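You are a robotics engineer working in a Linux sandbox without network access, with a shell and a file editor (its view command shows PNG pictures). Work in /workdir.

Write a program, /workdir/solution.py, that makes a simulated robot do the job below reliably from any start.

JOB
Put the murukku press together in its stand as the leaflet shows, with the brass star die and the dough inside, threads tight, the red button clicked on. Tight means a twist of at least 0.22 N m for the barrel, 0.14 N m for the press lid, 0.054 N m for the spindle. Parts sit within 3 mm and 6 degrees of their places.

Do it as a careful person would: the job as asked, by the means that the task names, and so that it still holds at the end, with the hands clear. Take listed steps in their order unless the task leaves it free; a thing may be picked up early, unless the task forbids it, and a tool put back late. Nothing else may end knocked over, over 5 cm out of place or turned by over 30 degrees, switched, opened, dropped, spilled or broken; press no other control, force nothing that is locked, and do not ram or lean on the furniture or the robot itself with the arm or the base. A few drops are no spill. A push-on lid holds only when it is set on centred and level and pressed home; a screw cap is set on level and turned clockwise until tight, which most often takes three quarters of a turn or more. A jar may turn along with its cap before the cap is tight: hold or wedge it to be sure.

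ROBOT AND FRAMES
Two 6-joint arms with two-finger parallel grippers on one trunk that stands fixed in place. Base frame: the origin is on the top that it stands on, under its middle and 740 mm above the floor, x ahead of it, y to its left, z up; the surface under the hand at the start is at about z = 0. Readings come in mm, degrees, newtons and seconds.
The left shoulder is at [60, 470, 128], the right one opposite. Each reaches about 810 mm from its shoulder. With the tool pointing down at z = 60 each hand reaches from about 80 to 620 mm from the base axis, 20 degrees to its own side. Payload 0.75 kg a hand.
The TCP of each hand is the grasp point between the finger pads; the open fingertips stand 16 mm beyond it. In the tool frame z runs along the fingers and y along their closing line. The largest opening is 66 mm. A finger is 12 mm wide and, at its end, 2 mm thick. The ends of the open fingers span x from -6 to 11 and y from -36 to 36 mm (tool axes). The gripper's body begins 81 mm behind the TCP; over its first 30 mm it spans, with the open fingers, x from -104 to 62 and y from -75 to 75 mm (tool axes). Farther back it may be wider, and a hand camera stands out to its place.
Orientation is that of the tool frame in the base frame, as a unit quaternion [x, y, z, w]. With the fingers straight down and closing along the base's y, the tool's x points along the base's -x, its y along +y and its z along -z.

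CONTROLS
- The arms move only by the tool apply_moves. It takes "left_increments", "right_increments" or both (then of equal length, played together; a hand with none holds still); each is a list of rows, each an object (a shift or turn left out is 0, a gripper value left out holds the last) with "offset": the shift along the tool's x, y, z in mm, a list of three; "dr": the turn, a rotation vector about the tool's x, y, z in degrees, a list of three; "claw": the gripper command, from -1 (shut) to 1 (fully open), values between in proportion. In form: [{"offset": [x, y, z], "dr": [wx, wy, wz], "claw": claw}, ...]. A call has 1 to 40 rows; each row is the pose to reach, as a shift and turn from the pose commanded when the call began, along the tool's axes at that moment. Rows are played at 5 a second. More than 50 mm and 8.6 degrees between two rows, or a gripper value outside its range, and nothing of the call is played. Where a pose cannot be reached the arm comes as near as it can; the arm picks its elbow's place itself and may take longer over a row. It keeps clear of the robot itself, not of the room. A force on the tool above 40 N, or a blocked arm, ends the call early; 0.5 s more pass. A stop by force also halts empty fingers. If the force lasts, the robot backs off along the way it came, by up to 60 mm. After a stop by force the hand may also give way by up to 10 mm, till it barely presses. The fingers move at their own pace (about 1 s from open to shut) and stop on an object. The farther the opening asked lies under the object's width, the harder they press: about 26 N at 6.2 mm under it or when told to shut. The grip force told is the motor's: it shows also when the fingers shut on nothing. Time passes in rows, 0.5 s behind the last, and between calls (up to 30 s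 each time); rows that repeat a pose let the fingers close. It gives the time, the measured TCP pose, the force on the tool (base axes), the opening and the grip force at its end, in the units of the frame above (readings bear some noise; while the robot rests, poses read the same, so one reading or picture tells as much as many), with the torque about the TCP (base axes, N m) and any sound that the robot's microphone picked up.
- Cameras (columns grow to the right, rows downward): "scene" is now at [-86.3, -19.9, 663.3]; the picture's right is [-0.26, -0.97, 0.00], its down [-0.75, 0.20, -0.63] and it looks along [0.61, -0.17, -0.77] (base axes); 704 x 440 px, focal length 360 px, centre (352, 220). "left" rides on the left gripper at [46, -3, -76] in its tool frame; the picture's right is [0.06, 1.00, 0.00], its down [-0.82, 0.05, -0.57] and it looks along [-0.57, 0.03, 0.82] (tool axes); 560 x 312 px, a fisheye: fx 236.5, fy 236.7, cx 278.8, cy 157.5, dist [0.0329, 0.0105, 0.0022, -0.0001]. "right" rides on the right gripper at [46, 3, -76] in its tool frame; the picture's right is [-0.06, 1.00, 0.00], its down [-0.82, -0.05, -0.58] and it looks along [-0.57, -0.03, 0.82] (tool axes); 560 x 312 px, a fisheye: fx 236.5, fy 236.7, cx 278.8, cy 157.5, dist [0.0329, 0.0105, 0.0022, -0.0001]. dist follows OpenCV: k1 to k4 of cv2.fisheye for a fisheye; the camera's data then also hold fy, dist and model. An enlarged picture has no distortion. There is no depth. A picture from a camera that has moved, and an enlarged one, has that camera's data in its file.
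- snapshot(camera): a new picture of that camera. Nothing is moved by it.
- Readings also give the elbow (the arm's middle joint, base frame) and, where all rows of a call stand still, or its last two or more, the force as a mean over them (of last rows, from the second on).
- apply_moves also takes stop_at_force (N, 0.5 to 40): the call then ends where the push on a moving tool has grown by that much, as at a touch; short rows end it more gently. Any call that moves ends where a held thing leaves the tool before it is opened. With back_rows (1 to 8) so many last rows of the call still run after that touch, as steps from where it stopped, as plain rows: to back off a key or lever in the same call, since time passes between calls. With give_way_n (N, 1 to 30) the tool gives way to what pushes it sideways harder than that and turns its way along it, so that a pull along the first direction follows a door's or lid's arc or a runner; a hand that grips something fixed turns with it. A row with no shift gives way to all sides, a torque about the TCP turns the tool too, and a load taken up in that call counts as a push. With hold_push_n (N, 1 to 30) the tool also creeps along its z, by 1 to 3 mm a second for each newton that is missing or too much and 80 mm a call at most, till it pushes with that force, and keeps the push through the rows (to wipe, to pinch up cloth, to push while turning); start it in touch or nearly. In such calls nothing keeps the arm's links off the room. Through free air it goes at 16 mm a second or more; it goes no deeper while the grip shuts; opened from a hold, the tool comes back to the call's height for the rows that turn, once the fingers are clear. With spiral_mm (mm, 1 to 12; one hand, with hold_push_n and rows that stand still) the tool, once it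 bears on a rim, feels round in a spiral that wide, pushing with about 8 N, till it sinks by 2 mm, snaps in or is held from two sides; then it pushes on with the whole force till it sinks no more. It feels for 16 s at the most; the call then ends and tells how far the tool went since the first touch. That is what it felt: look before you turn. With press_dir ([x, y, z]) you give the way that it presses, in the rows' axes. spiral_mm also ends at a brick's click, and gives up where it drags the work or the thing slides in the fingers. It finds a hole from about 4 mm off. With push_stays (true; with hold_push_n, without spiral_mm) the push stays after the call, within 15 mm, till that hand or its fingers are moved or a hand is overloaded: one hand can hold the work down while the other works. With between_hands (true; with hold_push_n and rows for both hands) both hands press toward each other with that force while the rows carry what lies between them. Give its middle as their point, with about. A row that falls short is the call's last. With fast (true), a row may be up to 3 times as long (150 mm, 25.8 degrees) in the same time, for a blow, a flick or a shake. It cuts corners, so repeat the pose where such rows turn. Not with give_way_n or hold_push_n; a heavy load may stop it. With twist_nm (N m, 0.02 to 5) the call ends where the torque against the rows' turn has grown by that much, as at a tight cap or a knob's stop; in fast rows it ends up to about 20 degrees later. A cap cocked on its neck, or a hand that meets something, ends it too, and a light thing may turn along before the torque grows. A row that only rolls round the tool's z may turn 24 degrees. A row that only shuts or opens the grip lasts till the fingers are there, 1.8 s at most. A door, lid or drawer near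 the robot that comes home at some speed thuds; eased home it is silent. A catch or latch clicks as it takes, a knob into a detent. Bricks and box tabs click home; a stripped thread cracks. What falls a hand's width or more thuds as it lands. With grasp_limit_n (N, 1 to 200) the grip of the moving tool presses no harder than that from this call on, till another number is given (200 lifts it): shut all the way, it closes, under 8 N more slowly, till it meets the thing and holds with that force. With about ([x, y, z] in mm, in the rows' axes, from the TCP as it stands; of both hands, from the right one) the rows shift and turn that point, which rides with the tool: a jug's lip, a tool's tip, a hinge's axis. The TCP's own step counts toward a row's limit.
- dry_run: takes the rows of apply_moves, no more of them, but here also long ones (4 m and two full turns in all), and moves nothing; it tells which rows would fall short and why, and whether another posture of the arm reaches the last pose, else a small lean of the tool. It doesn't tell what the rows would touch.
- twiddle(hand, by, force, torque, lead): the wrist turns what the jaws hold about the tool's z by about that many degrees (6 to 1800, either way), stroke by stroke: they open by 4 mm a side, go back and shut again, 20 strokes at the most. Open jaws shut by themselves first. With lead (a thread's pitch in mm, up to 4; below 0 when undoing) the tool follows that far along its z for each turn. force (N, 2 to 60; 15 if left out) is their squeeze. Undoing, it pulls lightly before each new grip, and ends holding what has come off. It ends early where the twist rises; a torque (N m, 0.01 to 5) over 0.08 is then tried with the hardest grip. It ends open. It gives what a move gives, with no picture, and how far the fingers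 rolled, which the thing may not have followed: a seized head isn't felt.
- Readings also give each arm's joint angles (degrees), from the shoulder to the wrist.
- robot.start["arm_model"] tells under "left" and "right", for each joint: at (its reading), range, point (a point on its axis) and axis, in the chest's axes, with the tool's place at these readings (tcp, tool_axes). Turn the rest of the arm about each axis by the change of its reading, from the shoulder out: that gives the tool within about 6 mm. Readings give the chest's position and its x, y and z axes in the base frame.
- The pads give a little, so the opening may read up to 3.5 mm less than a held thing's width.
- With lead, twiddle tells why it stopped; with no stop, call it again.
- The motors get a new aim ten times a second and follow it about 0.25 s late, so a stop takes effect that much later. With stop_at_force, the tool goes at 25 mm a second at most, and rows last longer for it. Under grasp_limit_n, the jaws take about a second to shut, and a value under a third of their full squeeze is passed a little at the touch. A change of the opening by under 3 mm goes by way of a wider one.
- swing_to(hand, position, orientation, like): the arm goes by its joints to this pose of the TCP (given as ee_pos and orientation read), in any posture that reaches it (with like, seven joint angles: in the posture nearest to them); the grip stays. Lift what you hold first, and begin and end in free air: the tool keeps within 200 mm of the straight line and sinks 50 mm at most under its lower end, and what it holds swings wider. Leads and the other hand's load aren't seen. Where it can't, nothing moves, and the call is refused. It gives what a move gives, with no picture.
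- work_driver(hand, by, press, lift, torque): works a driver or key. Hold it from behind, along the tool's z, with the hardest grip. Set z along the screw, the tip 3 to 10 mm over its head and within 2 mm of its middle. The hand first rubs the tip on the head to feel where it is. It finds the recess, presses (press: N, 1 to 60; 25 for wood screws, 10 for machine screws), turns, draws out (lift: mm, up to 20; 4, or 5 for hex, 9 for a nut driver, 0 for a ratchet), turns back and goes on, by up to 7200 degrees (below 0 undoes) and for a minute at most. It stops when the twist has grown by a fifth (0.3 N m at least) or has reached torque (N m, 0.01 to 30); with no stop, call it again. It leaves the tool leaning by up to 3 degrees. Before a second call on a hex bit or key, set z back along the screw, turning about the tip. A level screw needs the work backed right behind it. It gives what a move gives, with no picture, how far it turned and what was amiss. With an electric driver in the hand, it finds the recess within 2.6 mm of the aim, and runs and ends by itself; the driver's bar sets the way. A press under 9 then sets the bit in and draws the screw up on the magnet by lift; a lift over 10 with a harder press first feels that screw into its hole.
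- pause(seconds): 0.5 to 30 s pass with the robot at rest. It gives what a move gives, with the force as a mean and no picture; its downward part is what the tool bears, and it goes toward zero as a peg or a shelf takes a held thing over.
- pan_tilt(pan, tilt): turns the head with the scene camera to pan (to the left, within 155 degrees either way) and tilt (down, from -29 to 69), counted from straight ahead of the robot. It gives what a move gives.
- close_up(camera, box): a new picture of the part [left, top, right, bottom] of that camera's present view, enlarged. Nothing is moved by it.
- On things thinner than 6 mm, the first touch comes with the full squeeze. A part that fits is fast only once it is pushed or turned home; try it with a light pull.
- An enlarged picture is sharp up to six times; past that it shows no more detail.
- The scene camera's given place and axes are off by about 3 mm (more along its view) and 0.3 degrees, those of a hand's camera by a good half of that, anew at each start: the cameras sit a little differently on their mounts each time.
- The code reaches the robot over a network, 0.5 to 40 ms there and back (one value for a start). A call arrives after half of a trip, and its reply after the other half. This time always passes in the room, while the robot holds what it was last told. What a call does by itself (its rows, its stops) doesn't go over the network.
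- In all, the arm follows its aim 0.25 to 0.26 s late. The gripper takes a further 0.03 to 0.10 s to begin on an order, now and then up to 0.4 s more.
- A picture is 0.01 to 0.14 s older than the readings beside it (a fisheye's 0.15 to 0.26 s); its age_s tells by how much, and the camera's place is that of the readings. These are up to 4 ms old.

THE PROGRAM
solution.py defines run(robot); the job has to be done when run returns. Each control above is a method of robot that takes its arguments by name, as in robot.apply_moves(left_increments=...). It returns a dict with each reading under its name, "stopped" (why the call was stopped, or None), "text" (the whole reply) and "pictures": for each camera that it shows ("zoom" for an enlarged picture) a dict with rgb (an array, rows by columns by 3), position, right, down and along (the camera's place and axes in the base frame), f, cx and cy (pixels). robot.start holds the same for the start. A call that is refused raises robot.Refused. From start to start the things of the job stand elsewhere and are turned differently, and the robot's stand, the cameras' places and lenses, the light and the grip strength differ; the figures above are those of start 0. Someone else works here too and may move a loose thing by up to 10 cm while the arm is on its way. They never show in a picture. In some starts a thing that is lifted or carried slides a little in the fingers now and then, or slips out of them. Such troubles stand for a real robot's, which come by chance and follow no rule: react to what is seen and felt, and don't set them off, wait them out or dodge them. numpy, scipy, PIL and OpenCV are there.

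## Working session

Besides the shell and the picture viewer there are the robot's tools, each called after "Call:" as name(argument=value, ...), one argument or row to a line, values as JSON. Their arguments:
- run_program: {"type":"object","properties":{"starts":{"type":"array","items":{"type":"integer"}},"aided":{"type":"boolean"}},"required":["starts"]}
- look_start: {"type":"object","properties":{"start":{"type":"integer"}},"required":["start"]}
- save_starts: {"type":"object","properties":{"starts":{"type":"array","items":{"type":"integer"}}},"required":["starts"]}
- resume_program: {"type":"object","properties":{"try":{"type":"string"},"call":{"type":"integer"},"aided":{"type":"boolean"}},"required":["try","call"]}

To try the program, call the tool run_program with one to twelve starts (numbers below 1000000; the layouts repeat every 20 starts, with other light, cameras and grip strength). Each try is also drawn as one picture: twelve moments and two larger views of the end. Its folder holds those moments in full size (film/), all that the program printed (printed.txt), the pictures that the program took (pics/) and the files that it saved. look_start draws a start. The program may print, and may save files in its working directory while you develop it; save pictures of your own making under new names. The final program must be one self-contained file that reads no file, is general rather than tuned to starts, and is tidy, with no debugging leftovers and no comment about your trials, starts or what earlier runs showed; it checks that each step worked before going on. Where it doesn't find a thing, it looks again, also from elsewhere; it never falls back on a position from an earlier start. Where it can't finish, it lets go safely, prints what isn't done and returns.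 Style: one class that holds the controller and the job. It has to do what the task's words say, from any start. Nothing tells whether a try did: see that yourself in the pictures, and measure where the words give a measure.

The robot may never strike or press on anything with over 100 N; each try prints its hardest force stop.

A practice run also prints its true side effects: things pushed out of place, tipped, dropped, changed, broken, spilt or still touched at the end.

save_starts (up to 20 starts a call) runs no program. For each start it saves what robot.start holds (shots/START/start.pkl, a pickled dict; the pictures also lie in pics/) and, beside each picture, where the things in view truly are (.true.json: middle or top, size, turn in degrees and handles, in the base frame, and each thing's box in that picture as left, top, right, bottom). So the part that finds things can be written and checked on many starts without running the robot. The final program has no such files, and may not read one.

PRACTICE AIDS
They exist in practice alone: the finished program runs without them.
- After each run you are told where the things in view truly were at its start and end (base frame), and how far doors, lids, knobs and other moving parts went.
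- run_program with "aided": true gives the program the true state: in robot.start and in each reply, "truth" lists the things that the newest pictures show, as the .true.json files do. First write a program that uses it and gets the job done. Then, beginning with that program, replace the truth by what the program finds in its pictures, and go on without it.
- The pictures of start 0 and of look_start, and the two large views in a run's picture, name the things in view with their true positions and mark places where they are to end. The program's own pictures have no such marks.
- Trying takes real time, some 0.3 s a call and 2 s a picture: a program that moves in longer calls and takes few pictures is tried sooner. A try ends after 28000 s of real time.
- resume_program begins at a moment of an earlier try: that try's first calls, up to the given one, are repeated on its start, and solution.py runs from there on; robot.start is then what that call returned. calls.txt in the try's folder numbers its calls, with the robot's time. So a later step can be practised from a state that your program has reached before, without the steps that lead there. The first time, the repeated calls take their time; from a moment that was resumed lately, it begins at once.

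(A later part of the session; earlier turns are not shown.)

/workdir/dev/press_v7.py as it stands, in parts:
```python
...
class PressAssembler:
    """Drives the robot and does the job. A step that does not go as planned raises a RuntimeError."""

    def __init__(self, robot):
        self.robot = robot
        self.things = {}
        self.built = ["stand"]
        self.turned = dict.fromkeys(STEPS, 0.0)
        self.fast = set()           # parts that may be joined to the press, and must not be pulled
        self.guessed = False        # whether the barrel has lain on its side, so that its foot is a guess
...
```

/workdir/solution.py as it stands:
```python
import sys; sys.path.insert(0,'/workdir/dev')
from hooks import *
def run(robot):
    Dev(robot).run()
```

Call:
run_program(
  starts=[201,202,203,204,205,206,207,208,209,210,213,214],
  aided=true,
)

```text
start 201: the program ran to its end; ended at 1282 s after 727 calls; force stops 0; side effects: none; picture: runs/028_start201/film.png
truly, at the start (base frame, mm): die cup middle [184.0, 182.0, 21.0], turned 152.0 degrees; star die middle [425.0, 330.0, 26.0], turned -90.0 degrees; dough roll middle [212.0, 73.0, 42.0], turned 2.0 degrees; piston middle [373.0, -61.0, 28.0], turned 46.0 degrees; press crank middle [534.0, -247.0, 36.0], turned -108.0 degrees; barrel middle [336.0, 333.0, 60.0], turned -81.0 degrees; press lid middle [451.0, -33.0, 26.0], turned 89.0 degrees; spindle middle [415.0, -170.0, 59.0], turned -90.0 degrees; end button middle [505.0, -313.0, 20.0], turned 81.0 degrees; iron stand middle [395.0, 80.0, 26.0], turned -90.0 degrees; press board middle [460.0, 80.0, 19.0], turned -90.0 degrees; ribbon die middle [425.0, 250.0, 26.0], turned -90.0 degrees; leaflet middle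 [628.0, 280.0, 145.0], turned -90.0 degrees; sev die middle [425.0, 410.0, 26.0], turned -90.0 degrees
truly, at the end (base frame, mm): die cup middle [395.0, 80.0, 42.0], turned -152.0 degrees; press crank middle [418.0, 56.0, 238.0], turned -46.0 degrees; barrel middle [395.0, 80.0, 93.0], turned -123.0 degrees; press lid middle [395.0, 80.0, 145.0], turned 28.0 degrees; spindle middle [395.0, 80.0, 190.0], turned -46.0 degrees; end button middle [395.0, 80.0, 235.0], turned -5.0 degrees; sev die middle [425.0, 410.0, 26.0], turned -90.0 degrees; ribbon die middle [437.0, 266.0, 22.0], turned -64.0 degrees; leaflet middle [628.0, 280.0, 145.0], turned -90.0 degrees

start 202: the program ran to its end; ended at 953 s after 612 calls; force stops 0; side effects: none; picture: runs/028_start202/film.png
truly, at the start (base frame, mm): die cup middle [200.0, 101.0, 24.0], turned 13.0 degrees; star die middle [425.0, 330.0, 26.0], turned -90.0 degrees; dough roll middle [376.0, -311.0, 42.0], turned -88.0 degrees; piston middle [182.0, -8.0, 23.0], turned -144.0 degrees; press crank middle [438.0, -327.0, 36.0], turned 91.0 degrees; barrel middle [260.0, 329.0, 60.0], turned -172.0 degrees; press lid middle [196.0, -156.0, 26.0], turned 47.0 degrees; spindle middle [415.0, -170.0, 59.0], turned -90.0 degrees; end button middle [314.0, -243.0, 20.0], turned -106.0 degrees; iron stand middle [395.0, 80.0, 26.0], turned -90.0 degrees; press board middle [460.0, 80.0, 19.0], turned -90.0 degrees; ribbon die middle [425.0, 250.0, 26.0], turned -90.0 degrees; leaflet middle [628.0, 280.0, 145.0], turned -90.0 degrees
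truly, at the end (base frame, mm): die cup middle [395.0, 80.0, 42.0], turned 28.0 degrees; piston middle [60.0, 36.0, 16.0], turned 150.0 degrees; press crank middle [438.0, -327.0, 36.0], turned 91.0 degrees; barrel middle [395.0, 80.0, 93.0], turned 160.0 degrees; press lid middle [196.0, -156.0, 26.0], turned 47.0 degrees; spindle middle [415.0, -170.0, 59.0], turned -90.0 degrees; end button middle [314.0, -243.0, 20.0], turned -106.0 degrees; sev die middle [425.0, 410.0, 26.0], turned -90.0 degrees; ribbon die middle [425.0, 250.0, 26.0], turned -90.0 degrees; leaflet middle [628.0, 280.0, 145.0], turned -90.0 degrees

start 203: the program ran to its end; ended at 2770 s after 2080 calls; force stops 0; side effects: press button is still touched; picture: runs/028_start203/film.png
truly, at the start (base frame, mm): die cup middle [327.0, -86.0, 26.0], turned -96.0 degrees; star die middle [425.0, 330.0, 26.0], turned -90.0 degrees; dough roll middle [525.0, -110.0, 42.0], turned 55.0 degrees; piston middle [219.0, -46.0, 28.0], turned -164.0 degrees; press crank middle [220.0, -213.0, 36.0], turned -80.0 degrees; barrel middle [348.0, 338.0, 60.0], turned -107.0 degrees; press lid middle [355.0, -318.0, 26.0], turned -20.0 degrees; spindle middle [415.0, -170.0, 59.0], turned -90.0 degrees; end button middle [424.0, -330.0, 20.0], turned -40.0 degrees; sev die middle [425.0, 410.0, 26.0], turned -90.0 degrees; ribbon die middle [425.0, 250.0, 26.0], turned -90.0 degrees; leaflet middle [628.0, 280.0, 145.0], turned -90.0 degrees; iron stand middle [395.0, 80.0, 26.0], turned -90.0 degrees; press board middle [460.0, 80.0, 19.0], turned -90.0 degrees
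truly, at the end (base frame, mm): die cup middle [395.0, 81.0, 42.0], turned -92.0 degrees; press crank middle [416.0, 53.0, 236.0], turned -53.0 degrees; barrel middle [395.0, 81.0, 93.0], turned -148.0 degrees; press lid middle [395.0, 81.0, 145.0], turned -64.0 degrees; spindle middle [395.0, 81.0, 190.0], turned -53.0 degrees; end button middle [396.0, 80.0, 245.0], turned 153.0 degrees; iron stand middle [395.0, 80.0, 26.0], turned -90.0 degrees; press board middle [460.0, 80.0, 19.0], turned -90.0 degrees; ribbon die middle [446.0, 233.0, 21.0], turned -100.0 degrees; leaflet middle [628.0, 280.0, 145.0], turned -90.0 degrees; sev die middle [425.0, 410.0, 26.0], turned -90.0 degrees

start 204: the program ran to its end; ended at 673 s after 252 calls; force stops 0; side effects: none; picture: runs/028_start204/film.png
truly, at the start (base frame, mm): die cup middle [268.0, 230.0, 24.0], turned 168.0 degrees; star die middle [425.0, 330.0, 26.0], turned -90.0 degrees; dough roll middle [286.0, 142.0, 42.0], turned -142.0 degrees; piston middle [267.0, -92.0, 30.0], turned 33.0 degrees; press crank middle [364.0, -78.0, 36.0], turned -96.0 degrees; barrel middle [265.0, 388.0, 60.0], turned -144.0 degrees; press lid middle [385.0, -357.0, 26.0], turned 101.0 degrees; spindle middle [415.0, -170.0, 59.0], turned -90.0 degrees; end button middle [464.0, -194.0, 20.0], turned 175.0 degrees; iron stand middle [395.0, 80.0, 26.0], turned -90.0 degrees; press board middle [460.0, 80.0, 19.0], turned -90.0 degrees; ribbon die middle [425.0, 250.0, 26.0], turned -90.0 degrees; leaflet middle [628.0, 280.0, 145.0], turned -90.0 degrees; sev die middle [425.0, 410.0, 26.0], turned -90.0 degrees
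truly, at the end (base frame, mm): die cup middle [356.0, 202.0, 24.0], turned -158.0 degrees; star die middle [425.0, 330.0, 26.0], turned -90.0 degrees; dough roll middle [286.0, 142.0, 42.0], turned -142.0 degrees; piston middle [267.0, -92.0, 30.0], turned 33.0 degrees; press crank middle [364.0, -78.0, 36.0], turned -96.0 degrees; barrel middle [265.0, 388.0, 60.0], turned -144.0 degrees; press lid middle [385.0, -357.0, 26.0], turned 101.0 degrees; spindle middle [415.0, -170.0, 59.0], turned -90.0 degrees; end button middle [464.0, -194.0, 20.0], turned 175.0 degrees; sev die middle [425.0, 410.0, 26.0], turned -90.0 degrees; ribbon die middle [425.0, 250.0, 26.0], turned -90.0 degrees; leaflet middle [628.0, 280.0, 145.0], turned -90.0 degrees

start 205: the program ran to its end; ended at 1287 s after 730 calls; force stops 0; side effects: press dough was dropped, not set down; press crank was dropped, not set down; press lid was dropped, not set down; picture: runs/028_start205/film.png
truly, at the start (base frame, mm): die cup middle [204.0, 14.0, 24.0], turned -179.0 degrees; star die middle [425.0, 330.0, 26.0], turned -90.0 degrees; dough roll middle [222.0, -140.0, 42.0], turned 58.0 degrees; piston middle [472.0, -348.0, 28.0], turned 84.0 degrees; press crank middle [513.0, -133.0, 36.0], turned 71.0 degrees; barrel middle [321.0, 400.0, 60.0], turned 14.0 degrees; press lid middle [525.0, 11.0, 26.0], turned -50.0 degrees; spindle middle [415.0, -170.0, 59.0], turned -90.0 degrees; end button middle [294.0, 14.0, 20.0], turned 63.0 degrees; iron stand middle [395.0, 80.0, 26.0], turned -90.0 degrees; press board middle [460.0, 80.0, 19.0], turned -90.0 degrees; ribbon die middle [425.0, 250.0, 26.0], turned -90.0 degrees; leaflet middle [628.0,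 280.0, 145.0], turned -90.0 degrees; sev die middle [425.0, 410.0, 26.0], turned -90.0 degrees
truly, at the end (base frame, mm): die cup middle [395.0, 80.0, 42.0], turned -153.0 degrees; press crank middle [414.0, 53.0, 238.0], turned -54.0 degrees; barrel middle [395.0, 80.0, 93.0], turned -27.0 degrees; press lid middle [395.0, 80.0, 145.0], turned -61.0 degrees; spindle middle [395.0, 80.0, 190.0], turned -54.0 degrees; end button middle [395.0, 80.0, 235.0], turned 83.0 degrees; sev die middle [425.0, 410.0, 26.0], turned -90.0 degrees; ribbon die middle [425.0, 250.0, 26.0], turned -90.0 degrees; leaflet middle [628.0, 280.0, 145.0], turned -90.0 degrees

start 206: the program ran to its end; ended at 1379 s after 792 calls; force stops 0; side effects: none; picture: runs/028_start206/film.png
truly, at the start (base frame, mm): die cup middle [344.0, 296.0, 24.0], turned -146.0 degrees; star die middle [425.0, 280.0, 26.0], turned -90.0 degrees; dough roll middle [478.0, -129.0, 42.0], turned -131.0 degrees; piston middle [199.0, 23.0, 28.0], turned -176.0 degrees; press crank middle [292.0, -191.0, 36.0], turned -19.0 degrees; barrel middle [227.0, 124.0, 60.0], turned -178.0 degrees; press lid middle [226.0, -49.0, 26.0], turned 159.0 degrees; spindle middle [415.0, -220.0, 59.0], turned -90.0 degrees; end button middle [209.0, -143.0, 20.0], turned -14.0 degrees; iron stand middle [395.0, 30.0, 26.0], turned -90.0 degrees; ribbon die middle [425.0, 200.0, 26.0], turned -90.0 degrees; press board middle [460.0, 30.0, 19.0], turned -90.0 degrees; leaflet middle [628.0, 230.0, 145.0], turned -90.0 degrees; sev die middle [425.0, 360.0, 26.0], turned -90.0 degrees
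truly, at the end (base frame, mm): die cup middle [395.0, 30.0, 42.0], turned -152.0 degrees; press crank middle [415.0, 57.0, 238.0], turned 54.0 degrees; barrel middle [395.0, 30.0, 93.0], turned 166.0 degrees; press lid middle [395.0, 30.0, 145.0], turned -171.0 degrees; spindle middle [395.0, 30.0, 190.0], turned 174.0 degrees; end button middle [395.0, 30.0, 235.0], turned -7.0 degrees; sev die middle [425.0, 360.0, 26.0], turned -90.0 degrees; ribbon die middle [425.0, 200.0, 26.0], turned -90.0 degrees; leaflet middle [628.0, 230.0, 145.0], turned -90.0 degrees

start 207: the program ran to its end; ended at 757 s after 257 calls; force stops 0; side effects: none; picture: runs/028_start207/film.png
truly, at the start (base frame, mm): die cup middle [219.0, 33.0, 24.0], turned 70.0 degrees; star die middle [425.0, 330.0, 26.0], turned -90.0 degrees; dough roll middle [197.0, 195.0, 42.0], turned 176.0 degrees; piston middle [247.0, -248.0, 28.0], turned -35.0 degrees; press crank middle [403.0, -219.0, 36.0], turned 177.0 degrees; barrel middle [339.0, 303.0, 60.0], turned -103.0 degrees; press lid middle [204.0, -116.0, 26.0], turned -129.0 degrees; spindle middle [415.0, -170.0, 59.0], turned -90.0 degrees; end button middle [301.0, -29.0, 22.0], turned 35.0 degrees; iron stand middle [395.0, 80.0, 26.0], turned -90.0 degrees; press board middle [460.0, 80.0, 19.0], turned -90.0 degrees; ribbon die middle [425.0, 250.0, 26.0], turned -90.0 degrees; leaflet middle [628.0, 280.0, 145.0], turned -90.0 degrees; sev die middle [425.0, 410.0, 26.0], turned -90.0 degrees
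truly, at the end (base frame, mm): die cup middle [281.0, 89.0, 24.0], turned 125.0 degrees; star die middle [425.0, 330.0, 26.0], turned -90.0 degrees; dough roll middle [197.0, 195.0, 42.0], turned 176.0 degrees; piston middle [247.0, -248.0, 28.0], turned -35.0 degrees; press crank middle [403.0, -219.0, 36.0], turned 177.0 degrees; barrel middle [338.0, 304.0, 60.0], turned -106.0 degrees; press lid middle [204.0, -116.0, 26.0], turned -129.0 degrees; spindle middle [415.0, -170.0, 59.0], turned -90.0 degrees; end button middle [301.0, -29.0, 22.0], turned 35.0 degrees; sev die middle [425.0, 410.0, 26.0], turned -90.0 degrees; ribbon die middle [425.0, 250.0, 26.0], turned -90.0 degrees; leaflet middle [628.0, 280.0, 145.0], turned -90.0 degrees

start 208: the program ran to its end; ended at 1425 s after 819 calls; force stops 0; side effects: none; picture: runs/028_start208/film.png
truly, at the start (base frame, mm): die cup middle [205.0, 208.0, 24.0], turned 135.0 degrees; star die middle [425.0, 280.0, 26.0], turned -90.0 degrees; dough roll middle [219.0, -198.0, 42.0], turned 53.0 degrees; piston middle [272.0, -322.0, 28.0], turned -147.0 degrees; press crank middle [539.0, -93.0, 36.0], turned 104.0 degrees; barrel middle [331.0, 273.0, 60.0], turned -80.0 degrees; press lid middle [440.0, -388.0, 26.0], turned -39.0 degrees; spindle middle [415.0, -220.0, 59.0], turned -90.0 degrees; end button middle [365.0, -133.0, 20.0], turned -57.0 degrees; iron stand middle [395.0, 30.0, 26.0], turned -90.0 degrees; ribbon die middle [425.0, 200.0, 26.0], turned -90.0 degrees; press board middle [460.0, 30.0, 19.0], turned -90.0 degrees; leaflet middle [628.0, 230.0, 145.0], turned -90.0 degrees; sev die middle [425.0, 360.0, 26.0], turned -90.0 degrees
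truly, at the end (base frame, mm): die cup middle [395.0, 30.0, 42.0], turned 147.0 degrees; press crank middle [414.0, 57.0, 238.0], turned 55.0 degrees; barrel middle [395.0, 30.0, 93.0], turned -104.0 degrees; press lid middle [395.0, 30.0, 145.0], turned -95.0 degrees; spindle middle [395.0, 30.0, 190.0], turned -65.0 degrees; end button middle [395.0, 30.0, 235.0], turned -40.0 degrees; sev die middle [425.0, 360.0, 26.0], turned -90.0 degrees; ribbon die middle [425.0, 200.0, 26.0], turned -90.0 degrees; leaflet middle [628.0, 230.0, 145.0], turned -90.0 degrees

start 209: the program ran to its end; ended at 1252 s after 692 calls; force stops 0; side effects: none; picture: runs/028_start209/film.png
truly, at the start (base frame, mm): die cup middle [244.0, 167.0, 24.0], turned 94.0 degrees; star die middle [425.0, 330.0, 26.0], turned -90.0 degrees; dough roll middle [507.0, -246.0, 42.0], turned -151.0 degrees; piston middle [359.0, -80.0, 28.0], turned 5.0 degrees; press crank middle [487.0, -58.0, 36.0], turned 89.0 degrees; barrel middle [303.0, 391.0, 60.0], turned 70.0 degrees; press lid middle [208.0, -194.0, 26.0], turned 81.0 degrees; spindle middle [415.0, -170.0, 59.0], turned -90.0 degrees; end button middle [240.0, 6.0, 20.0], turned -104.0 degrees; iron stand middle [395.0, 80.0, 26.0], turned -90.0 degrees; ribbon die middle [425.0, 250.0, 26.0], turned -90.0 degrees; press board middle [460.0, 80.0, 19.0], turned -90.0 degrees; leaflet middle [628.0, 280.0, 145.0], turned -90.0 degrees; sev die middle [425.0, 410.0, 26.0], turned -90.0 degrees
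truly, at the end (base frame, mm): die cup middle [395.0, 80.0, 42.0], turned 148.0 degrees; press crank middle [413.0, 53.0, 238.0], turned -55.0 degrees; barrel middle [395.0, 80.0, 93.0], turned -138.0 degrees; press lid middle [395.0, 80.0, 145.0], turned 62.0 degrees; spindle middle [395.0, 80.0, 190.0], turned -55.0 degrees; end button middle [395.0, 80.0, 235.0], turned -86.0 degrees; sev die middle [425.0, 410.0, 26.0], turned -90.0 degrees; ribbon die middle [452.0, 290.0, 14.0], turned -29.0 degrees; leaflet middle [628.0, 280.0, 145.0], turned -90.0 degrees

start 210: the program ran to its end; ended at 1305 s after 772 calls; force stops 0; side effects: none; picture: runs/028_start210/film.png
truly, at the start (base frame, mm): die cup middle [196.0, 163.0, 24.0], turned 74.0 degrees; star die middle [425.0, 330.0, 26.0], turned -90.0 degrees; dough roll middle [260.0, -21.0, 42.0], turned -158.0 degrees; piston middle [239.0, -249.0, 28.0], turned -88.0 degrees; press crank middle [467.0, -204.0, 36.0], turned 81.0 degrees; barrel middle [331.0, 340.0, 60.0], turned -56.0 degrees; press lid middle [293.0, -159.0, 26.0], turned -179.0 degrees; spindle middle [415.0, -170.0, 59.0], turned -90.0 degrees; end button middle [199.0, -136.0, 20.0], turned -123.0 degrees; iron stand middle [395.0, 80.0, 26.0], turned -90.0 degrees; press board middle [460.0, 80.0, 19.0], turned -90.0 degrees; ribbon die middle [425.0, 250.0, 26.0], turned -90.0 degrees; leaflet middle [628.0, 280.0, 145.0], turned -90.0 degrees; sev die middle [425.0, 410.0, 26.0], turned -90.0 degrees
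truly, at the end (base frame, mm): die cup middle [395.0, 80.0, 42.0], turned 88.0 degrees; press crank middle [417.0, 55.0, 238.0], turned -48.0 degrees; barrel middle [395.0, 80.0, 93.0], turned -90.0 degrees; press lid middle [395.0, 80.0, 145.0], turned -149.0 degrees; spindle middle [395.0, 80.0, 190.0], turned -48.0 degrees; end button middle [395.0, 80.0, 235.0], turned -150.0 degrees; sev die middle [425.0, 410.0, 26.0], turned -90.0 degrees; ribbon die middle [422.0, 253.0, 26.0], turned -90.0 degrees; leaflet middle [628.0, 280.0, 145.0], turned -90.0 degrees

start 213: the program ran to its end; ended at 1320 s after 733 calls; force stops 0; side effects: none; picture: runs/028_start213/film.png
truly, at the start (base frame, mm): die cup middle [165.0, -134.0, 24.0], turned 77.0 degrees; star die middle [375.0, 280.0, 26.0], turned -90.0 degrees; dough roll middle [448.0, -276.0, 42.0], turned 8.0 degrees; piston middle [134.0, -236.0, 24.0], turned 7.0 degrees; press crank middle [262.0, -358.0, 36.0], turned -149.0 degrees; barrel middle [259.0, 228.0, 60.0], turned -117.0 degrees; press lid middle [151.0, 63.0, 26.0], turned 106.0 degrees; spindle middle [365.0, -220.0, 59.0], turned -90.0 degrees; end button middle [352.0, -308.0, 20.0], turned 99.0 degrees; sev die middle [375.0, 360.0, 26.0], turned -90.0 degrees; leaflet middle [578.0, 230.0, 145.0], turned -90.0 degrees; ribbon die middle [375.0, 200.0, 26.0], turned -90.0 degrees
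truly, at the end (base frame, mm): die cup middle [345.0, 30.0, 42.0], turned 87.0 degrees; press crank middle [351.0, -2.0, 238.0], turned -79.0 degrees; barrel middle [345.0, 30.0, 93.0], turned -131.0 degrees; press lid middle [345.0, 30.0, 145.0], turned 82.0 degrees; spindle middle [345.0, 30.0, 190.0], turned 41.0 degrees; end button middle [345.0, 30.0, 235.0], turned 161.0 degrees; sev die middle [375.0, 360.0, 26.0], turned -90.0 degrees; ribbon die middle [375.0, 200.0, 26.0], turned -90.0 degrees; leaflet middle [578.0, 230.0, 145.0], turned -90.0 degrees

start 214: the program ran to its end; ended at 1334 s after 654 calls; force stops 0; side effects: none; picture: runs/028_start214/film.png
truly, at the start (base frame, mm): die cup middle [332.0, 320.0, 24.0], turned 5.0 degrees; star die middle [425.0, 230.0, 26.0], turned -90.0 degrees; dough roll middle [267.0, -79.0, 42.0], turned 171.0 degrees; piston middle [185.0, -280.0, 24.0], turned 74.0 degrees; press crank middle [202.0, -35.0, 36.0], turned 95.0 degrees; barrel middle [277.0, 84.0, 60.0], turned -138.0 degrees; press lid middle [482.0, -245.0, 26.0], turned 18.0 degrees; spindle middle [415.0, -270.0, 59.0], turned -90.0 degrees; end button middle [473.0, -353.0, 20.0], turned 142.0 degrees; ribbon die middle [425.0, 150.0, 26.0], turned -90.0 degrees; iron stand middle [395.0, -20.0, 26.0], turned -90.0 degrees; press board middle [460.0, -20.0, 19.0], turned -90.0 degrees; sev die middle [425.0, 310.0, 26.0], turned -90.0 degrees; leaflet middle [628.0, 180.0, 145.0], turned -90.0 degrees
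truly, at the end (base frame, mm): die cup middle [395.0, -20.0, 42.0], turned -32.0 degrees; star die middle [394.0, -19.0, 44.0], turned 144.0 degrees; piston middle [394.0, -20.0, 122.0], turned -32.0 degrees; press crank middle [202.0, -35.0, 36.0], turned 95.0 degrees; barrel middle [395.0, -20.0, 93.0], turned -146.0 degrees; press lid middle [481.0, -130.0, 29.0], turned 64.0 degrees; spindle middle [415.0, -270.0, 59.0], turned -90.0 degrees; end button middle [473.0, -353.0, 20.0], turned 142.0 degrees; sev die middle [425.0, 310.0, 26.0], turned -90.0 degrees; ribbon die middle [425.0, 150.0, 26.0], turned -90.0 degrees
```

```bash
cd /workdir && cp dev/press_v7.py solution.py; for d in runs/028_*; do echo == $d; grep -E "TROUBLE|INJECT|look_round|END|Not done|survey" $d/log.txt | sed -E 's/RuntimeError//; s/stand \[.*y-90 t0//; s/\[.fit:.*//' | cut -c1-170 | head -24; done
```

```text
== runs/028_start201
c12 t16 v1 survey cpu 28  | cup [187.6 184.7 9.6] tilt -17.3,0.6 yaw -87 | star die [424. 333.  24.] | barrel [336. 337.  11.] | dough [214.  76.   9.] | piston [376. -59
INJECTED DROP star die row 5/19 [436.4, 247.7, 101.2]
c68 t132 v14 TROUBLE ('the star die has slipped') 
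c79 t141 v15 survey cpu 64  | star die [438.7 294.1 15.9] tilt 7.5,12.3 yaw 142 | barrel [336. 337.  11.] | dough [214.  76.   9.] | piston [376. -59.  11.] | lid [453. -
INJECTED DROP dough row 7/19 [281.6, 69.0, 223.6]
c283 t456 v49 TROUBLE ('the dough has slipped') 
c294 t467 v50 survey cpu 139  | dough [257.  67.   9.] | piston [376. -59.  11.] | lid [453. -30.  11.] | spindle [ 418. -168.   12.] | crank [ 547. -214.   12.] | button
INJECTED DROP spindle row 15/26 [418.9, 3.2, 243.4]
c465 t770 v83 TROUBLE ('the spindle has slipped') 
c476 t781 v84 survey cpu 234  | spindle [420. -30.  12.] | crank [ 547. -214.   12.] | button [ 508. -311.   12.]
INJECTED DROP button row 17/33 [494.8, -120.2, 294.6]
c674 t1196 v124 TROUBLE ('the button has slipped') 
c686 t1210 v125 survey cpu 354  | button [ 505. -147.   12.]
c727 t1282 v133 END cpu 371
== runs/028_start202
c13 t16 v1 survey cpu 25  | cup [202. 102.  12.] | star die [427. 330.  24.] | barrel [263. 330.  11.] | dough [ 380. -313.    9.] | piston [191.5 -7.8 10.4] tilt -26.7,-
INJECTED DROP cup row 9/17 [327.6, 73.6, 90.6]
c33 t74 v6 TROUBLE ('the cup has slipped') 
c44 t84 v7 survey cpu 49  | cup [302.0 75.5 19.0] tilt -15.6,-6.4 yaw -39 | star die [427. 330.  24.] | barrel [263. 331.  11.] | dough [ 380. -313.    9.] | piston [191.
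INJECTED DROP barrel row 8/27 [319.7, 242.0, 174.0]
c118 t218 v24 TROUBLE ('the barrel has slipped') 
c129 t226 v25 survey cpu 98  | barrel [311. 267.  11.] | dough [ 380. -313.    9.] | piston [191.4 -7.8 10.7] tilt -27.2,-0.4 yaw -86 | lid [ 198. -156.   11.] | spindle 
INJECTED DROP piston row 2/19 [187.9, -0.1, 169.6]
c316 t547 v64 TROUBLE ('the piston has slipped') 
c327 t559 v65 survey cpu 187  | piston [63. 37. -0.] | lid [ 198. -156.   11.] | spindle [ 418. -170.   12.] | crank [ 442. -360.   12.] | button [ 317. -244.   12.]
c352 t602 v72 TROUBLE ('the fingers missed the piston') 
c377 t636 v79 TROUBLE ('the fingers missed the piston') 
c403 t669 v86 TROUBLE ('the fingers missed the piston') 
c428 t701 v93 TROUBLE ('the fingers missed the piston') 
c454 t734 v100 TROUBLE ('the fingers missed the piston') 
c480 t770 v107 TROUBLE ('the fingers missed the piston') 
c505 t803 v114 TROUBLE ('the fingers missed the piston') 
c531 t838 v121 TROUBLE ('the fingers missed the piston') 
c558 t875 v128 TROUBLE ('the fingers missed the piston') 
c584 t909 v135 TROUBLE ('the fingers missed the piston') 
c609 t942 v142 TROUBLE ('the fingers missed the piston') 
Not done: piston, lid, spindle, crank, button
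c612 t953 v142 END cpu 374
== runs/028_start203
c12 t11 v1 survey cpu 17  | cup [327. -89.  14.] | star die [426. 327.  24.] | barrel [351. 337.  11.] | dough [ 529. -114.    9.] | piston [220. -48.  11.] | lid [ 356. 
INJECTED DROP star die row 9/22 [435.9, 199.9, 99.2]
c68 t113 v14 TROUBLE ('the star die has slipped') 
c79 t124 v15 survey cpu 52  | star die [450.7 217.5 19.1] tilt 13.7,-8.9 yaw 60 | barrel [351. 337.  11.] | dough [ 529. -114.    9.] | piston [220. -48.  11.] | lid [ 35
INJECTED DROP dough row 10/18 [453.3, 16.2, 219.9]
c217 t374 v41 TROUBLE ('the dough has slipped') 
c228 t385 v42 survey cpu 115  | dough [473.  -8.   9.] | piston [220. -48.  11.] | lid [ 356. -322.   11.] | spindle [ 417. -173.   12.] | crank [ 215. -183.   12.] | but
INJECTED DROP lid row 10/22 [412.2, -233.3, 169.5]
c326 t552 v63 TROUBLE ('the lid has slipped') 
c337 t561 v64 survey cpu 177  | lid [ 403. -252.   11.] | spindle [ 417. -173.   12.] | crank [ 215. -183.   12.] | button [ 425. -334.   12.]
INJECTED DROP button row 7/32 [428.8, -293.8, 309.5]
c630 t1091 v120 TROUBLE ('the button has slipped') 
c641 t1103 v121 survey cpu 308  | button [ 372. -391.    0.]
c862 t1393 v164 TROUBLE ('the button does not go into the spindle') 
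c1038 t1665 v204 TROUBLE ('the button does not go into the spindle') 
c1213 t1875 v244 TROUBLE ('the button does not go into the spindle') 
c1384 t2044 v283 TROUBLE ('the button does not go into the spindle') 
c1558 t2224 v324 TROUBLE ('the button does not go into the spindle') 
c1747 t2419 v367 TROUBLE ('the button does not go into the spindle') 
c1914 t2594 v407 TROUBLE ('the button does not go into the spindle') 
c2080 t2770 v448 TROUBLE ('the button does not go into the spindle') 
Not done: button
c2080 t2770 v448 END cpu 813
== runs/028_start204
c12 t17 v1 survey cpu 16  | cup [270. 228.  12.] | star die [426. 326.  24.] | barrel [267. 386.  11.] | dough [289. 140.   9.] | piston [268. -95.  13.] | lid [ 385. -36
INJECTED DROP cup row 13/21 [368.8, 113.1, 133.0]
c32 t66 v6 TROUBLE ('the cup has slipped') 
c43 t76 v7 survey cpu 40  | cup [358. 199.  12.] | star die [426. 326.  24.] | barrel [268. 386.  11.] | dough [289. 140.   9.] | piston [268. -95.  13.] | lid [ 385. -36
c48 t96 v8 look_round cup [357.0 199.2 11.9] tilt 0.0,-0.0 yaw 23 T[356.0, 202.0] z[12.0, 36.0] y-158 t180
c48 t96 v8 TROUBLE ('the cup is not where it was') 
c56 t119 v9 look_round cup None T[356.0, 202.0] z[12.0, 36.0] y-158 t180
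c56 t119 v9 TROUBLE ('the cup is not where it was') 
c67 t141 v10 survey cpu 83  | cup [339.0 189.7 36.8] tilt 49.8,28.1 yaw 154 | star die [426. 326.  24.] | barrel [268. 386.  11.] | dough [289. 140.   9.] | piston [268. 
c72 t160 v11 look_round cup None T[356.0, 202.0] z[12.0, 36.0] y-158 t180
c72 t160 v11 TROUBLE ('the cup is not where it was') 
c83 t180 v12 survey cpu 108  | cup [352.3 195.3 21.4] tilt -13.8,3.3 yaw -100 | star die [426. 326.  24.] | barrel [268. 386.  11.] | dough [289. 140.   9.] | piston [268
c88 t197 v13 look_round cup None T[356.0, 202.0] z[12.0, 36.0] y-158 t180
c88 t197 v13 TROUBLE ('the cup is not where it was') 
c99 t219 v14 survey cpu 132  | cup [337.0 192.1 38.1] tilt 55.7,12.5 yaw 129 | star die [426. 326.  24.] | barrel [268. 386.  11.] | dough [289. 140.   9.] | piston [268.
c99 t219 v14 TROUBLE ('there is no way to grip the cup') 
c107 t230 v15 survey cpu 147  | cup NONE | star die [426. 326.  24.] | barrel [268. 386.  11.] | dough [289. 140.   9.] | piston [268. -95.  13.] | lid [ 385. -362.   11.
c119 t279 v18 look_round cup None T[356.0, 202.0] z[12.0, 36.0] y-158 t180
c119 t279 v18 TROUBLE ('the cup is not where it was') 
c130 t302 v19 survey cpu 190  | cup NONE | star die [426. 326.  24.] | barrel [268. 386.  11.] | dough [289. 140.   9.] | piston [268. -95.  13.] | lid [ 385. -362.   11.
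c145 t363 v23 look_round cup None T[356.0, 202.0] z[12.0, 36.0] y-158 t180
c145 t363 v23 TROUBLE ('the cup is not where it was') 
c156 t384 v24 survey cpu 238  | cup NONE | star die [426. 327.  24.] | barrel [268. 386.  11.] | dough [289. 140.   9.] | piston [268. -95.  13.] | lid [ 385. -362.   11.
c172 t439 v28 look_round cup None T[356.0, 202.0] z[12.0, 36.0] y-158 t180
== runs/028_start205
c12 t16 v1 survey cpu 24  | cup [204.  13.  12.] | star die [425. 329.  24.] | barrel [322. 400.  11.] | dough [ 223. -142.    9.] | piston [ 473. -352.   11.] | lid [526
INJECTED DROP star die row 12/19 [420.2, 135.4, 96.1]
c73 t131 v14 TROUBLE ('the star die has slipped') 
c84 t141 v15 survey cpu 61  | star die [428. 174.  12.] | barrel [322. 400.  11.] | dough [ 223. -142.    9.] | piston [ 473. -352.   11.] | lid [526.   9.  11.] | spindl
INJECTED DROP dough row 7/23 [293.0, -80.2, 202.9]
c230 t393 v42 TROUBLE ('the dough has slipped') 
c242 t407 v43 survey cpu 130  | dough [280. -90.  11.] | piston [ 473. -352.   11.] | lid [526.   9.  11.] | spindle [ 416. -172.   12.] | crank [ 503. -166.   12.] | but
INJECTED DROP lid row 20/28 [425.5, 50.7, 207.8]
c324 t561 v60 TROUBLE ('the lid has slipped') 
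c335 t571 v61 survey cpu 173  | lid [571. -24.  11.] | spindle [ 416. -172.   12.] | crank [ 504. -166.   12.] | button [294.  13.  12.]
INJECTED DROP crank row 8/29 [431.9, -16.0, 177.0]
c579 t1041 v108 TROUBLE ('the crank has slipped') 
c591 t1054 v109 survey cpu 281  | crank [ 462. -106.   12.] | button [294.  13.  12.]
c730 t1287 v136 END cpu 356
== runs/028_start206
c12 t17 v1 survey cpu 18  | cup [348. 296.  12.] | star die [429. 279.  24.] | barrel [232. 124.  11.] | dough [ 485. -130.    9.] | piston [204.  22.  11.] | lid [231. -
INJECTED DROP barrel row 6/23 [283.0, 75.9, 154.6]
c99 t173 v20 TROUBLE ('the barrel has slipped') 
c110 t183 v21 survey cpu 73  | barrel [266.  92.  11.] | dough [ 485. -130.    9.] | piston [204.  22.  11.] | lid [231. -50.  11.] | spindle [ 421. -221.   12.] | crank 
INJECTED DROP piston row 8/21 [283.7, 8.9, 190.8]
c316 t520 v53 TROUBLE ('the piston has slipped') 
c327 t532 v54 survey cpu 148  | piston [260.  14.  11.] | lid [231. -50.  11.] | spindle [ 421. -221.   12.] | crank [ 266. -183.   12.] | button [ 214. -144.   12.]
INJECTED DROP spindle row 16/26 [414.9, -46.5, 234.3]
c521 t862 v87 TROUBLE ('the spindle has slipped') 
c532 t873 v88 survey cpu 261  | spindle [448.1 -169.0 13.3] tilt 6.0,-56.5 yaw 10 | crank [ 266. -183.   12.] | button [ 214. -144.   12.]
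INJECTED DROP button row 7/17 [306.5, -80.0, 241.3]
c743 t1297 v130 TROUBLE ('the button has slipped') 
c754 t1309 v131 survey cpu 358  | button [ 281. -105.   14.]
c792 t1379 v138 END cpu 378
== runs/028_start207
c12 t16 v1 survey cpu 17  | cup [221.  36.  12.] | star die [426. 334.  24.] | barrel [341. 307.  12.] | dough [200. 199.  10.] | piston [ 252. -247.   12.] | lid [ 207. 
INJECTED DROP cup row 7/11 [380.7, 80.4, 99.4]
c36 t70 v7 TROUBLE ('the cup has slipped') 
c47 t82 v8 survey cpu 42  | cup [268.  43.  12.] | star die [426. 334.  24.] | barrel [341. 307.  11.] | dough [200. 199.   9.] | piston [ 252. -247.   12.] | lid [ 207. 
c52 t102 v9 look_round cup [282.8 93.4 12.2] tilt 0.0,0.0 yaw 6 T[281.0, 89.0] z[12.0, 36.0] y125 t180
c52 t102 v9 TROUBLE ('the cup is not where it was') 
c59 t128 v10 look_round cup [282.4 91.0 12.0] tilt -0.0,0.0 yaw 6 T[281.0, 89.0] z[12.0, 36.0] y125 t180
c59 t128 v10 TROUBLE ('the cup is not where it was') 
c66 t151 v11 look_round cup None T[281.0, 89.0] z[12.0, 36.0] y125 t180
c66 t151 v11 TROUBLE ('the cup is not where it was') 
c77 t176 v12 survey cpu 108  | cup [277.4 88.1 24.2] tilt 1.0,16.7 yaw -178 | star die [426. 334.  24.] | barrel [341. 307.  11.] | dough [200. 199.   9.] | piston [ 252.
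c82 t193 v13 look_round cup None T[281.0, 89.0] z[12.0, 36.0] y125 t180
c82 t193 v13 TROUBLE ('the cup is not where it was') 
c93 t213 v14 survey cpu 132  | cup [280.1 91.9 23.8] tilt -16.6,-8.8 yaw -56 | star die [426. 334.  24.] | barrel [341. 307.  11.] | dough [200. 199.   9.] | piston [ 252
c98 t233 v15 look_round cup None T[281.0, 89.0] z[12.0, 36.0] y125 t180
c98 t233 v15 TROUBLE ('the cup is not where it was') 
c109 t257 v16 survey cpu 156  | cup NONE | star die [426. 334.  24.] | barrel [341. 307.  11.] | dough [200. 199.   9.] | piston [ 252. -247.   11.] | lid [ 207. -114.   
c124 t308 v20 look_round cup None T[281.0, 89.0] z[12.0, 36.0] y125 t180
c124 t308 v20 TROUBLE ('the cup is not where it was') 
c135 t330 v21 survey cpu 194  | cup NONE | star die [426. 334.  24.] | barrel [341. 307.  11.] | dough [200. 199.   9.] | piston [ 252. -247.   11.] | lid [ 207. -114.   
c150 t381 v25 look_round cup None T[281.0, 89.0] z[12.0, 36.0] y125 t180
c150 t381 v25 TROUBLE ('the cup is not where it was') 
c161 t405 v26 survey cpu 234  | cup NONE | star die [426. 334.  24.] | barrel [341. 307.  11.] | dough [200. 199.   9.] | piston [ 252. -247.   11.] | lid [ 207. -114.   
c177 t458 v30 look_round cup [290.0 118.3 20.9] tilt -7.4,-19.5 yaw -24 T[281.0, 89.0] z[12.0, 36.0] y125 t180
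== runs/028_start208
c12 t16 v1 survey cpu 12  | cup [207. 210.  12.] | star die [427. 282.  24.] | barrel [334. 276.  12.] | dough [ 223. -198.   10.] | piston [ 276. -322.   12.] | lid [ 44
INJECTED DROP star die row 5/21 [435.4, 198.5, 80.1]
c77 t128 v15 TROUBLE ('the star die has slipped') 
c88 t138 v16 survey cpu 54  | star die [437.2 237.8 18.4] tilt 3.6,21.6 yaw 164 | barrel [334. 276.  12.] | dough [ 223. -198.   10.] | piston [ 276. -322.   12.] | lid [
INJECTED DROP piston row 9/21 [342.0, -230.5, 141.1]
c372 t582 v68 TROUBLE ('the piston has slipped') 
c383 t590 v69 survey cpu 167  | piston [ 336. -249.   12.] | lid [ 444. -388.   12.] | spindle [ 419. -219.   12.] | crank [ 550. -123.   12.] | button [ 368. -132.   12.
INJECTED DROP spindle row 15/29 [430.3, -70.1, 237.3]
c562 t936 v102 TROUBLE ('the spindle has slipped') 
c573 t946 v103 survey cpu 275  | spindle [438. -83.  12.] | crank [ 551. -123.   12.] | button [ 368. -132.   12.]
INJECTED DROP button row 1/18 [347.8, -109.7, 166.5]
c753 t1325 v139 TROUBLE ('the button has slipped') 
c765 t1339 v140 survey cpu 365  | button [ 365. -127.   12.]
c819 t1425 v150 END cpu 387
== runs/028_start209
c12 t15 v1 survey cpu 15  | cup [243. 166.  12.] | star die [423. 328.  24.] | barrel [302. 390.  12.] | dough [ 508. -250.   10.] | piston [359. -83.  12.] | lid [ 206. 
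INJECTED DROP cup row 9/18 [338.2, 107.1, 88.2]
c33 t64 v6 TROUBLE ('the cup has slipped') 
c44 t74 v7 survey cpu 38  | cup [309.7 118.6 19.7] tilt -16.6,6.9 yaw -85 | star die [423. 328.  24.] | barrel [303. 390.  12.] | dough [ 508. -250.   10.] | piston [359.
INJECTED DROP barrel row 15/30 [392.5, 232.0, 178.5]
c135 t220 v26 TROUBLE ('the barrel has slipped') 
c146 t228 v27 survey cpu 88  | barrel [270.4 274.8 35.0] tilt 56.5,-9.3 yaw 79 | dough [ 508. -250.   10.] | piston [359. -83.  12.] | lid [ 206. -197.   12.] | spindle [
INJECTED DROP lid row 11/33 [315.9, -116.2, 168.3]
c339 t569 v64 TROUBLE ('the lid has slipped') 
c351 t582 v65 survey cpu 178  | lid [ 292. -142.   12.] | spindle [ 414. -173.   12.] | crank [485. -93.  12.] | button [239.   4.  12.]
INJECTED DROP crank row 9/20 [310.8, 62.1, 222.9]
c571 t1019 v107 TROUBLE ('the crank has slipped') 
c583 t1033 v108 survey cpu 295  | crank [321.4 -14.1 24.4] tilt -57.1,4.1 yaw 89 | button [239.   4.  12.]
c692 t1252 v131 END cpu 372
== runs/028_start210
c12 t16 v1 survey cpu 14  | cup [198. 164.  12.] | star die [426. 331.  24.] | barrel [333. 342.  12.] | dough [264. -20.  10.] | piston [ 242. -250.   12.] | lid [ 296. 
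INJECTED DROP star die row 7/19 [436.5, 222.0, 81.0]
c79 t126 v16 TROUBLE ('the star die has slipped') 
c90 t136 v17 survey cpu 53  | star die [449. 262.  12.] | barrel [333. 342.  12.] | dough [264. -20.  10.] | piston [ 242. -250.   12.] | lid [ 296. -159.   12.] | spindl
INJECTED DROP dough row 3/10 [322.7, 17.6, 216.0]
c263 t397 v51 TROUBLE ('the dough has slipped') 
c274 t410 v52 survey cpu 125  | dough [263. -19.  10.] | piston [ 242. -250.   12.] | lid [ 296. -159.   12.] | spindle [ 418. -170.   12.] | crank [ 465. -235.   12.] | 
INJECTED DROP spindle row 6/27 [433.8, -99.5, 177.3]
c462 t745 v88 TROUBLE ('the spindle has slipped') 
c473 t759 v89 survey cpu 224  | spindle [ 427. -130.   12.] | crank [ 465. -235.   12.] | button [ 201. -135.   12.]
INJECTED DROP button row 9/19 [326.4, -18.4, 244.3]
c681 t1176 v130 TROUBLE ('the button has slipped') 
c692 t1190 v131 survey cpu 334  | button [237.3 -83.7 19.7] tilt 55.6,13.5 yaw 101
c772 t1305 v146 END cpu 365
== runs/028_start213
c12 t10 v1 survey cpu 22 stand [348.2 30.8 12.0] tilt -0.0,-0.0 yaw 30  | cup [ 168. -134.   12.] | star die [377. 281.  24.] | barrel [262. 229.  12.] | dough [ 454. -27
INJECTED DROP cup row 4/27 [189.1, -79.1, 91.2]
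c31 t62 v6 TROUBLE ('the cup has slipped') 
c42 t73 v7 survey cpu 37  | cup [ 184. -107.   14.] | star die [377. 281.  24.] | barrel [262. 229.  12.] | dough [ 454. -277.   10.] | piston [150.4 -240.0 3.8] tilt -36
INJECTED DROP barrel row 7/22 [306.1, 140.5, 162.7]
c145 t225 v29 TROUBLE ('the barrel has slipped') 
c156 t235 v30 survey cpu 89  | barrel [296. 172.  12.] | dough [ 454. -277.   10.] | piston [150.5 -240.1 3.3] tilt -36.4,1.1 yaw -98 | lid [154.  64.  12.] | spindle [ 3
INJECTED DROP piston row 5/40 [123.4, -171.2, 127.7]
c322 t516 v62 TROUBLE ('the piston has slipped') 
c333 t526 v63 survey cpu 159  | piston [138.8 -208.9 4.0] tilt -22.3,-0.3 yaw -83 | lid [154.  64.  12.] | spindle [ 369. -220.   12.] | crank [ 294. -342.   12.] | butto
INJECTED DROP spindle row 18/28 [366.4, -31.9, 252.5]
c477 t804 v89 TROUBLE ('the spindle has slipped') 
c488 t815 v90 survey cpu 245  | spindle [383.5 -57.4 13.3] tilt 48.4,-29.7 yaw 49 | crank [ 294. -342.   12.] | button [ 356. -308.   12.]
c733 t1320 v137 END cpu 379
== runs/028_start214
c12 t17 v1 survey cpu 21  | cup [334. 321.  12.] | star die [426. 231.  24.] | barrel [280.  85.  12.] | dough [272. -79.  10.] | piston [200.2 -283.3 8.2] tilt -38.8,1.4
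INJECTED DROP star die row 18/28 [421.7, 31.4, 128.5]
c70 t122 v13 TROUBLE ('the star die has slipped') 
c81 t134 v14 survey cpu 49  | star die [434.7 61.6 19.7] tilt 12.2,17.3 yaw 141 | barrel [280.  85.  12.] | dough [272. -79.  10.] | piston [201.5 -284.5 5.2] tilt -38.3,
INJECTED DROP dough row 2/20 [268.4, -70.0, 217.1]
c245 t430 v44 TROUBLE ('the dough has slipped') 
c256 t440 v45 survey cpu 126  | dough [270. -80.  10.] | piston [201.5 -285.3 3.0] tilt -36.1,1.4 yaw -89 | lid [ 487. -245.   12.] | spindle [ 420. -270.   12.] | crank 
INJECTED DROP lid row 15/22 [425.0, -59.0, 198.1]
c334 t580 v62 TROUBLE ('the lid has slipped') 
c346 t594 v63 survey cpu 177  | lid [486.9 -125.8 26.6] tilt -22.4,-4.9 yaw -75 | spindle [ 420. -270.   12.] | crank [212. -66.  12.] | button [ 478. -353.   12.]
c351 t610 v64 look_round lid None T[481.0, -130.0] z[-5.0, 63.0] y64 t141
c351 t610 v64 TROUBLE ('the lid is not where it was') 
c362 t624 v65 survey cpu 191  | lid [487.7 -128.1 25.2] tilt -17.7,11.5 yaw -120 | spindle [ 420. -270.   12.] | crank [213. -66.  12.] | button [ 478. -353.   12.]
c367 t642 v66 look_round lid None T[481.0, -130.0] z[-5.0, 63.0] y64 t141
c367 t642 v66 TROUBLE ('the lid is not where it was') 
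c378 t656 v67 survey cpu 202  | lid [486.3 -129.8 23.3] tilt -7.0,20.7 yaw -155 | spindle [ 420. -270.   12.] | crank [213. -66.  12.] | button [ 478. -353.   12.]
c384 t673 v68 look_round lid None T[481.0, -130.0] z[-5.0, 63.0] y64 t141
c384 t673 v68 TROUBLE ('the lid is not where it was') 
c396 t693 v69 survey cpu 214  | lid [ 493. -130.   12.] | spindle [ 420. -270.   12.] | crank [213. -66.  12.] | button [ 478. -353.   12.]
c401 t710 v70 look_round lid None T[481.0, -130.0] z[-5.0, 63.0] y64 t141
c401 t710 v70 TROUBLE ('the lid is not where it was') 
c412 t723 v71 survey cpu 228  | lid NONE | spindle [ 420. -270.   12.] | crank [213. -66.  12.] | button [ 478. -353.   12.]
c430 t779 v74 look_round lid None T[481.0, -130.0] z[-5.0, 63.0] y64 t141
c430 t779 v74 TROUBLE ('the lid is not where it was') 
```

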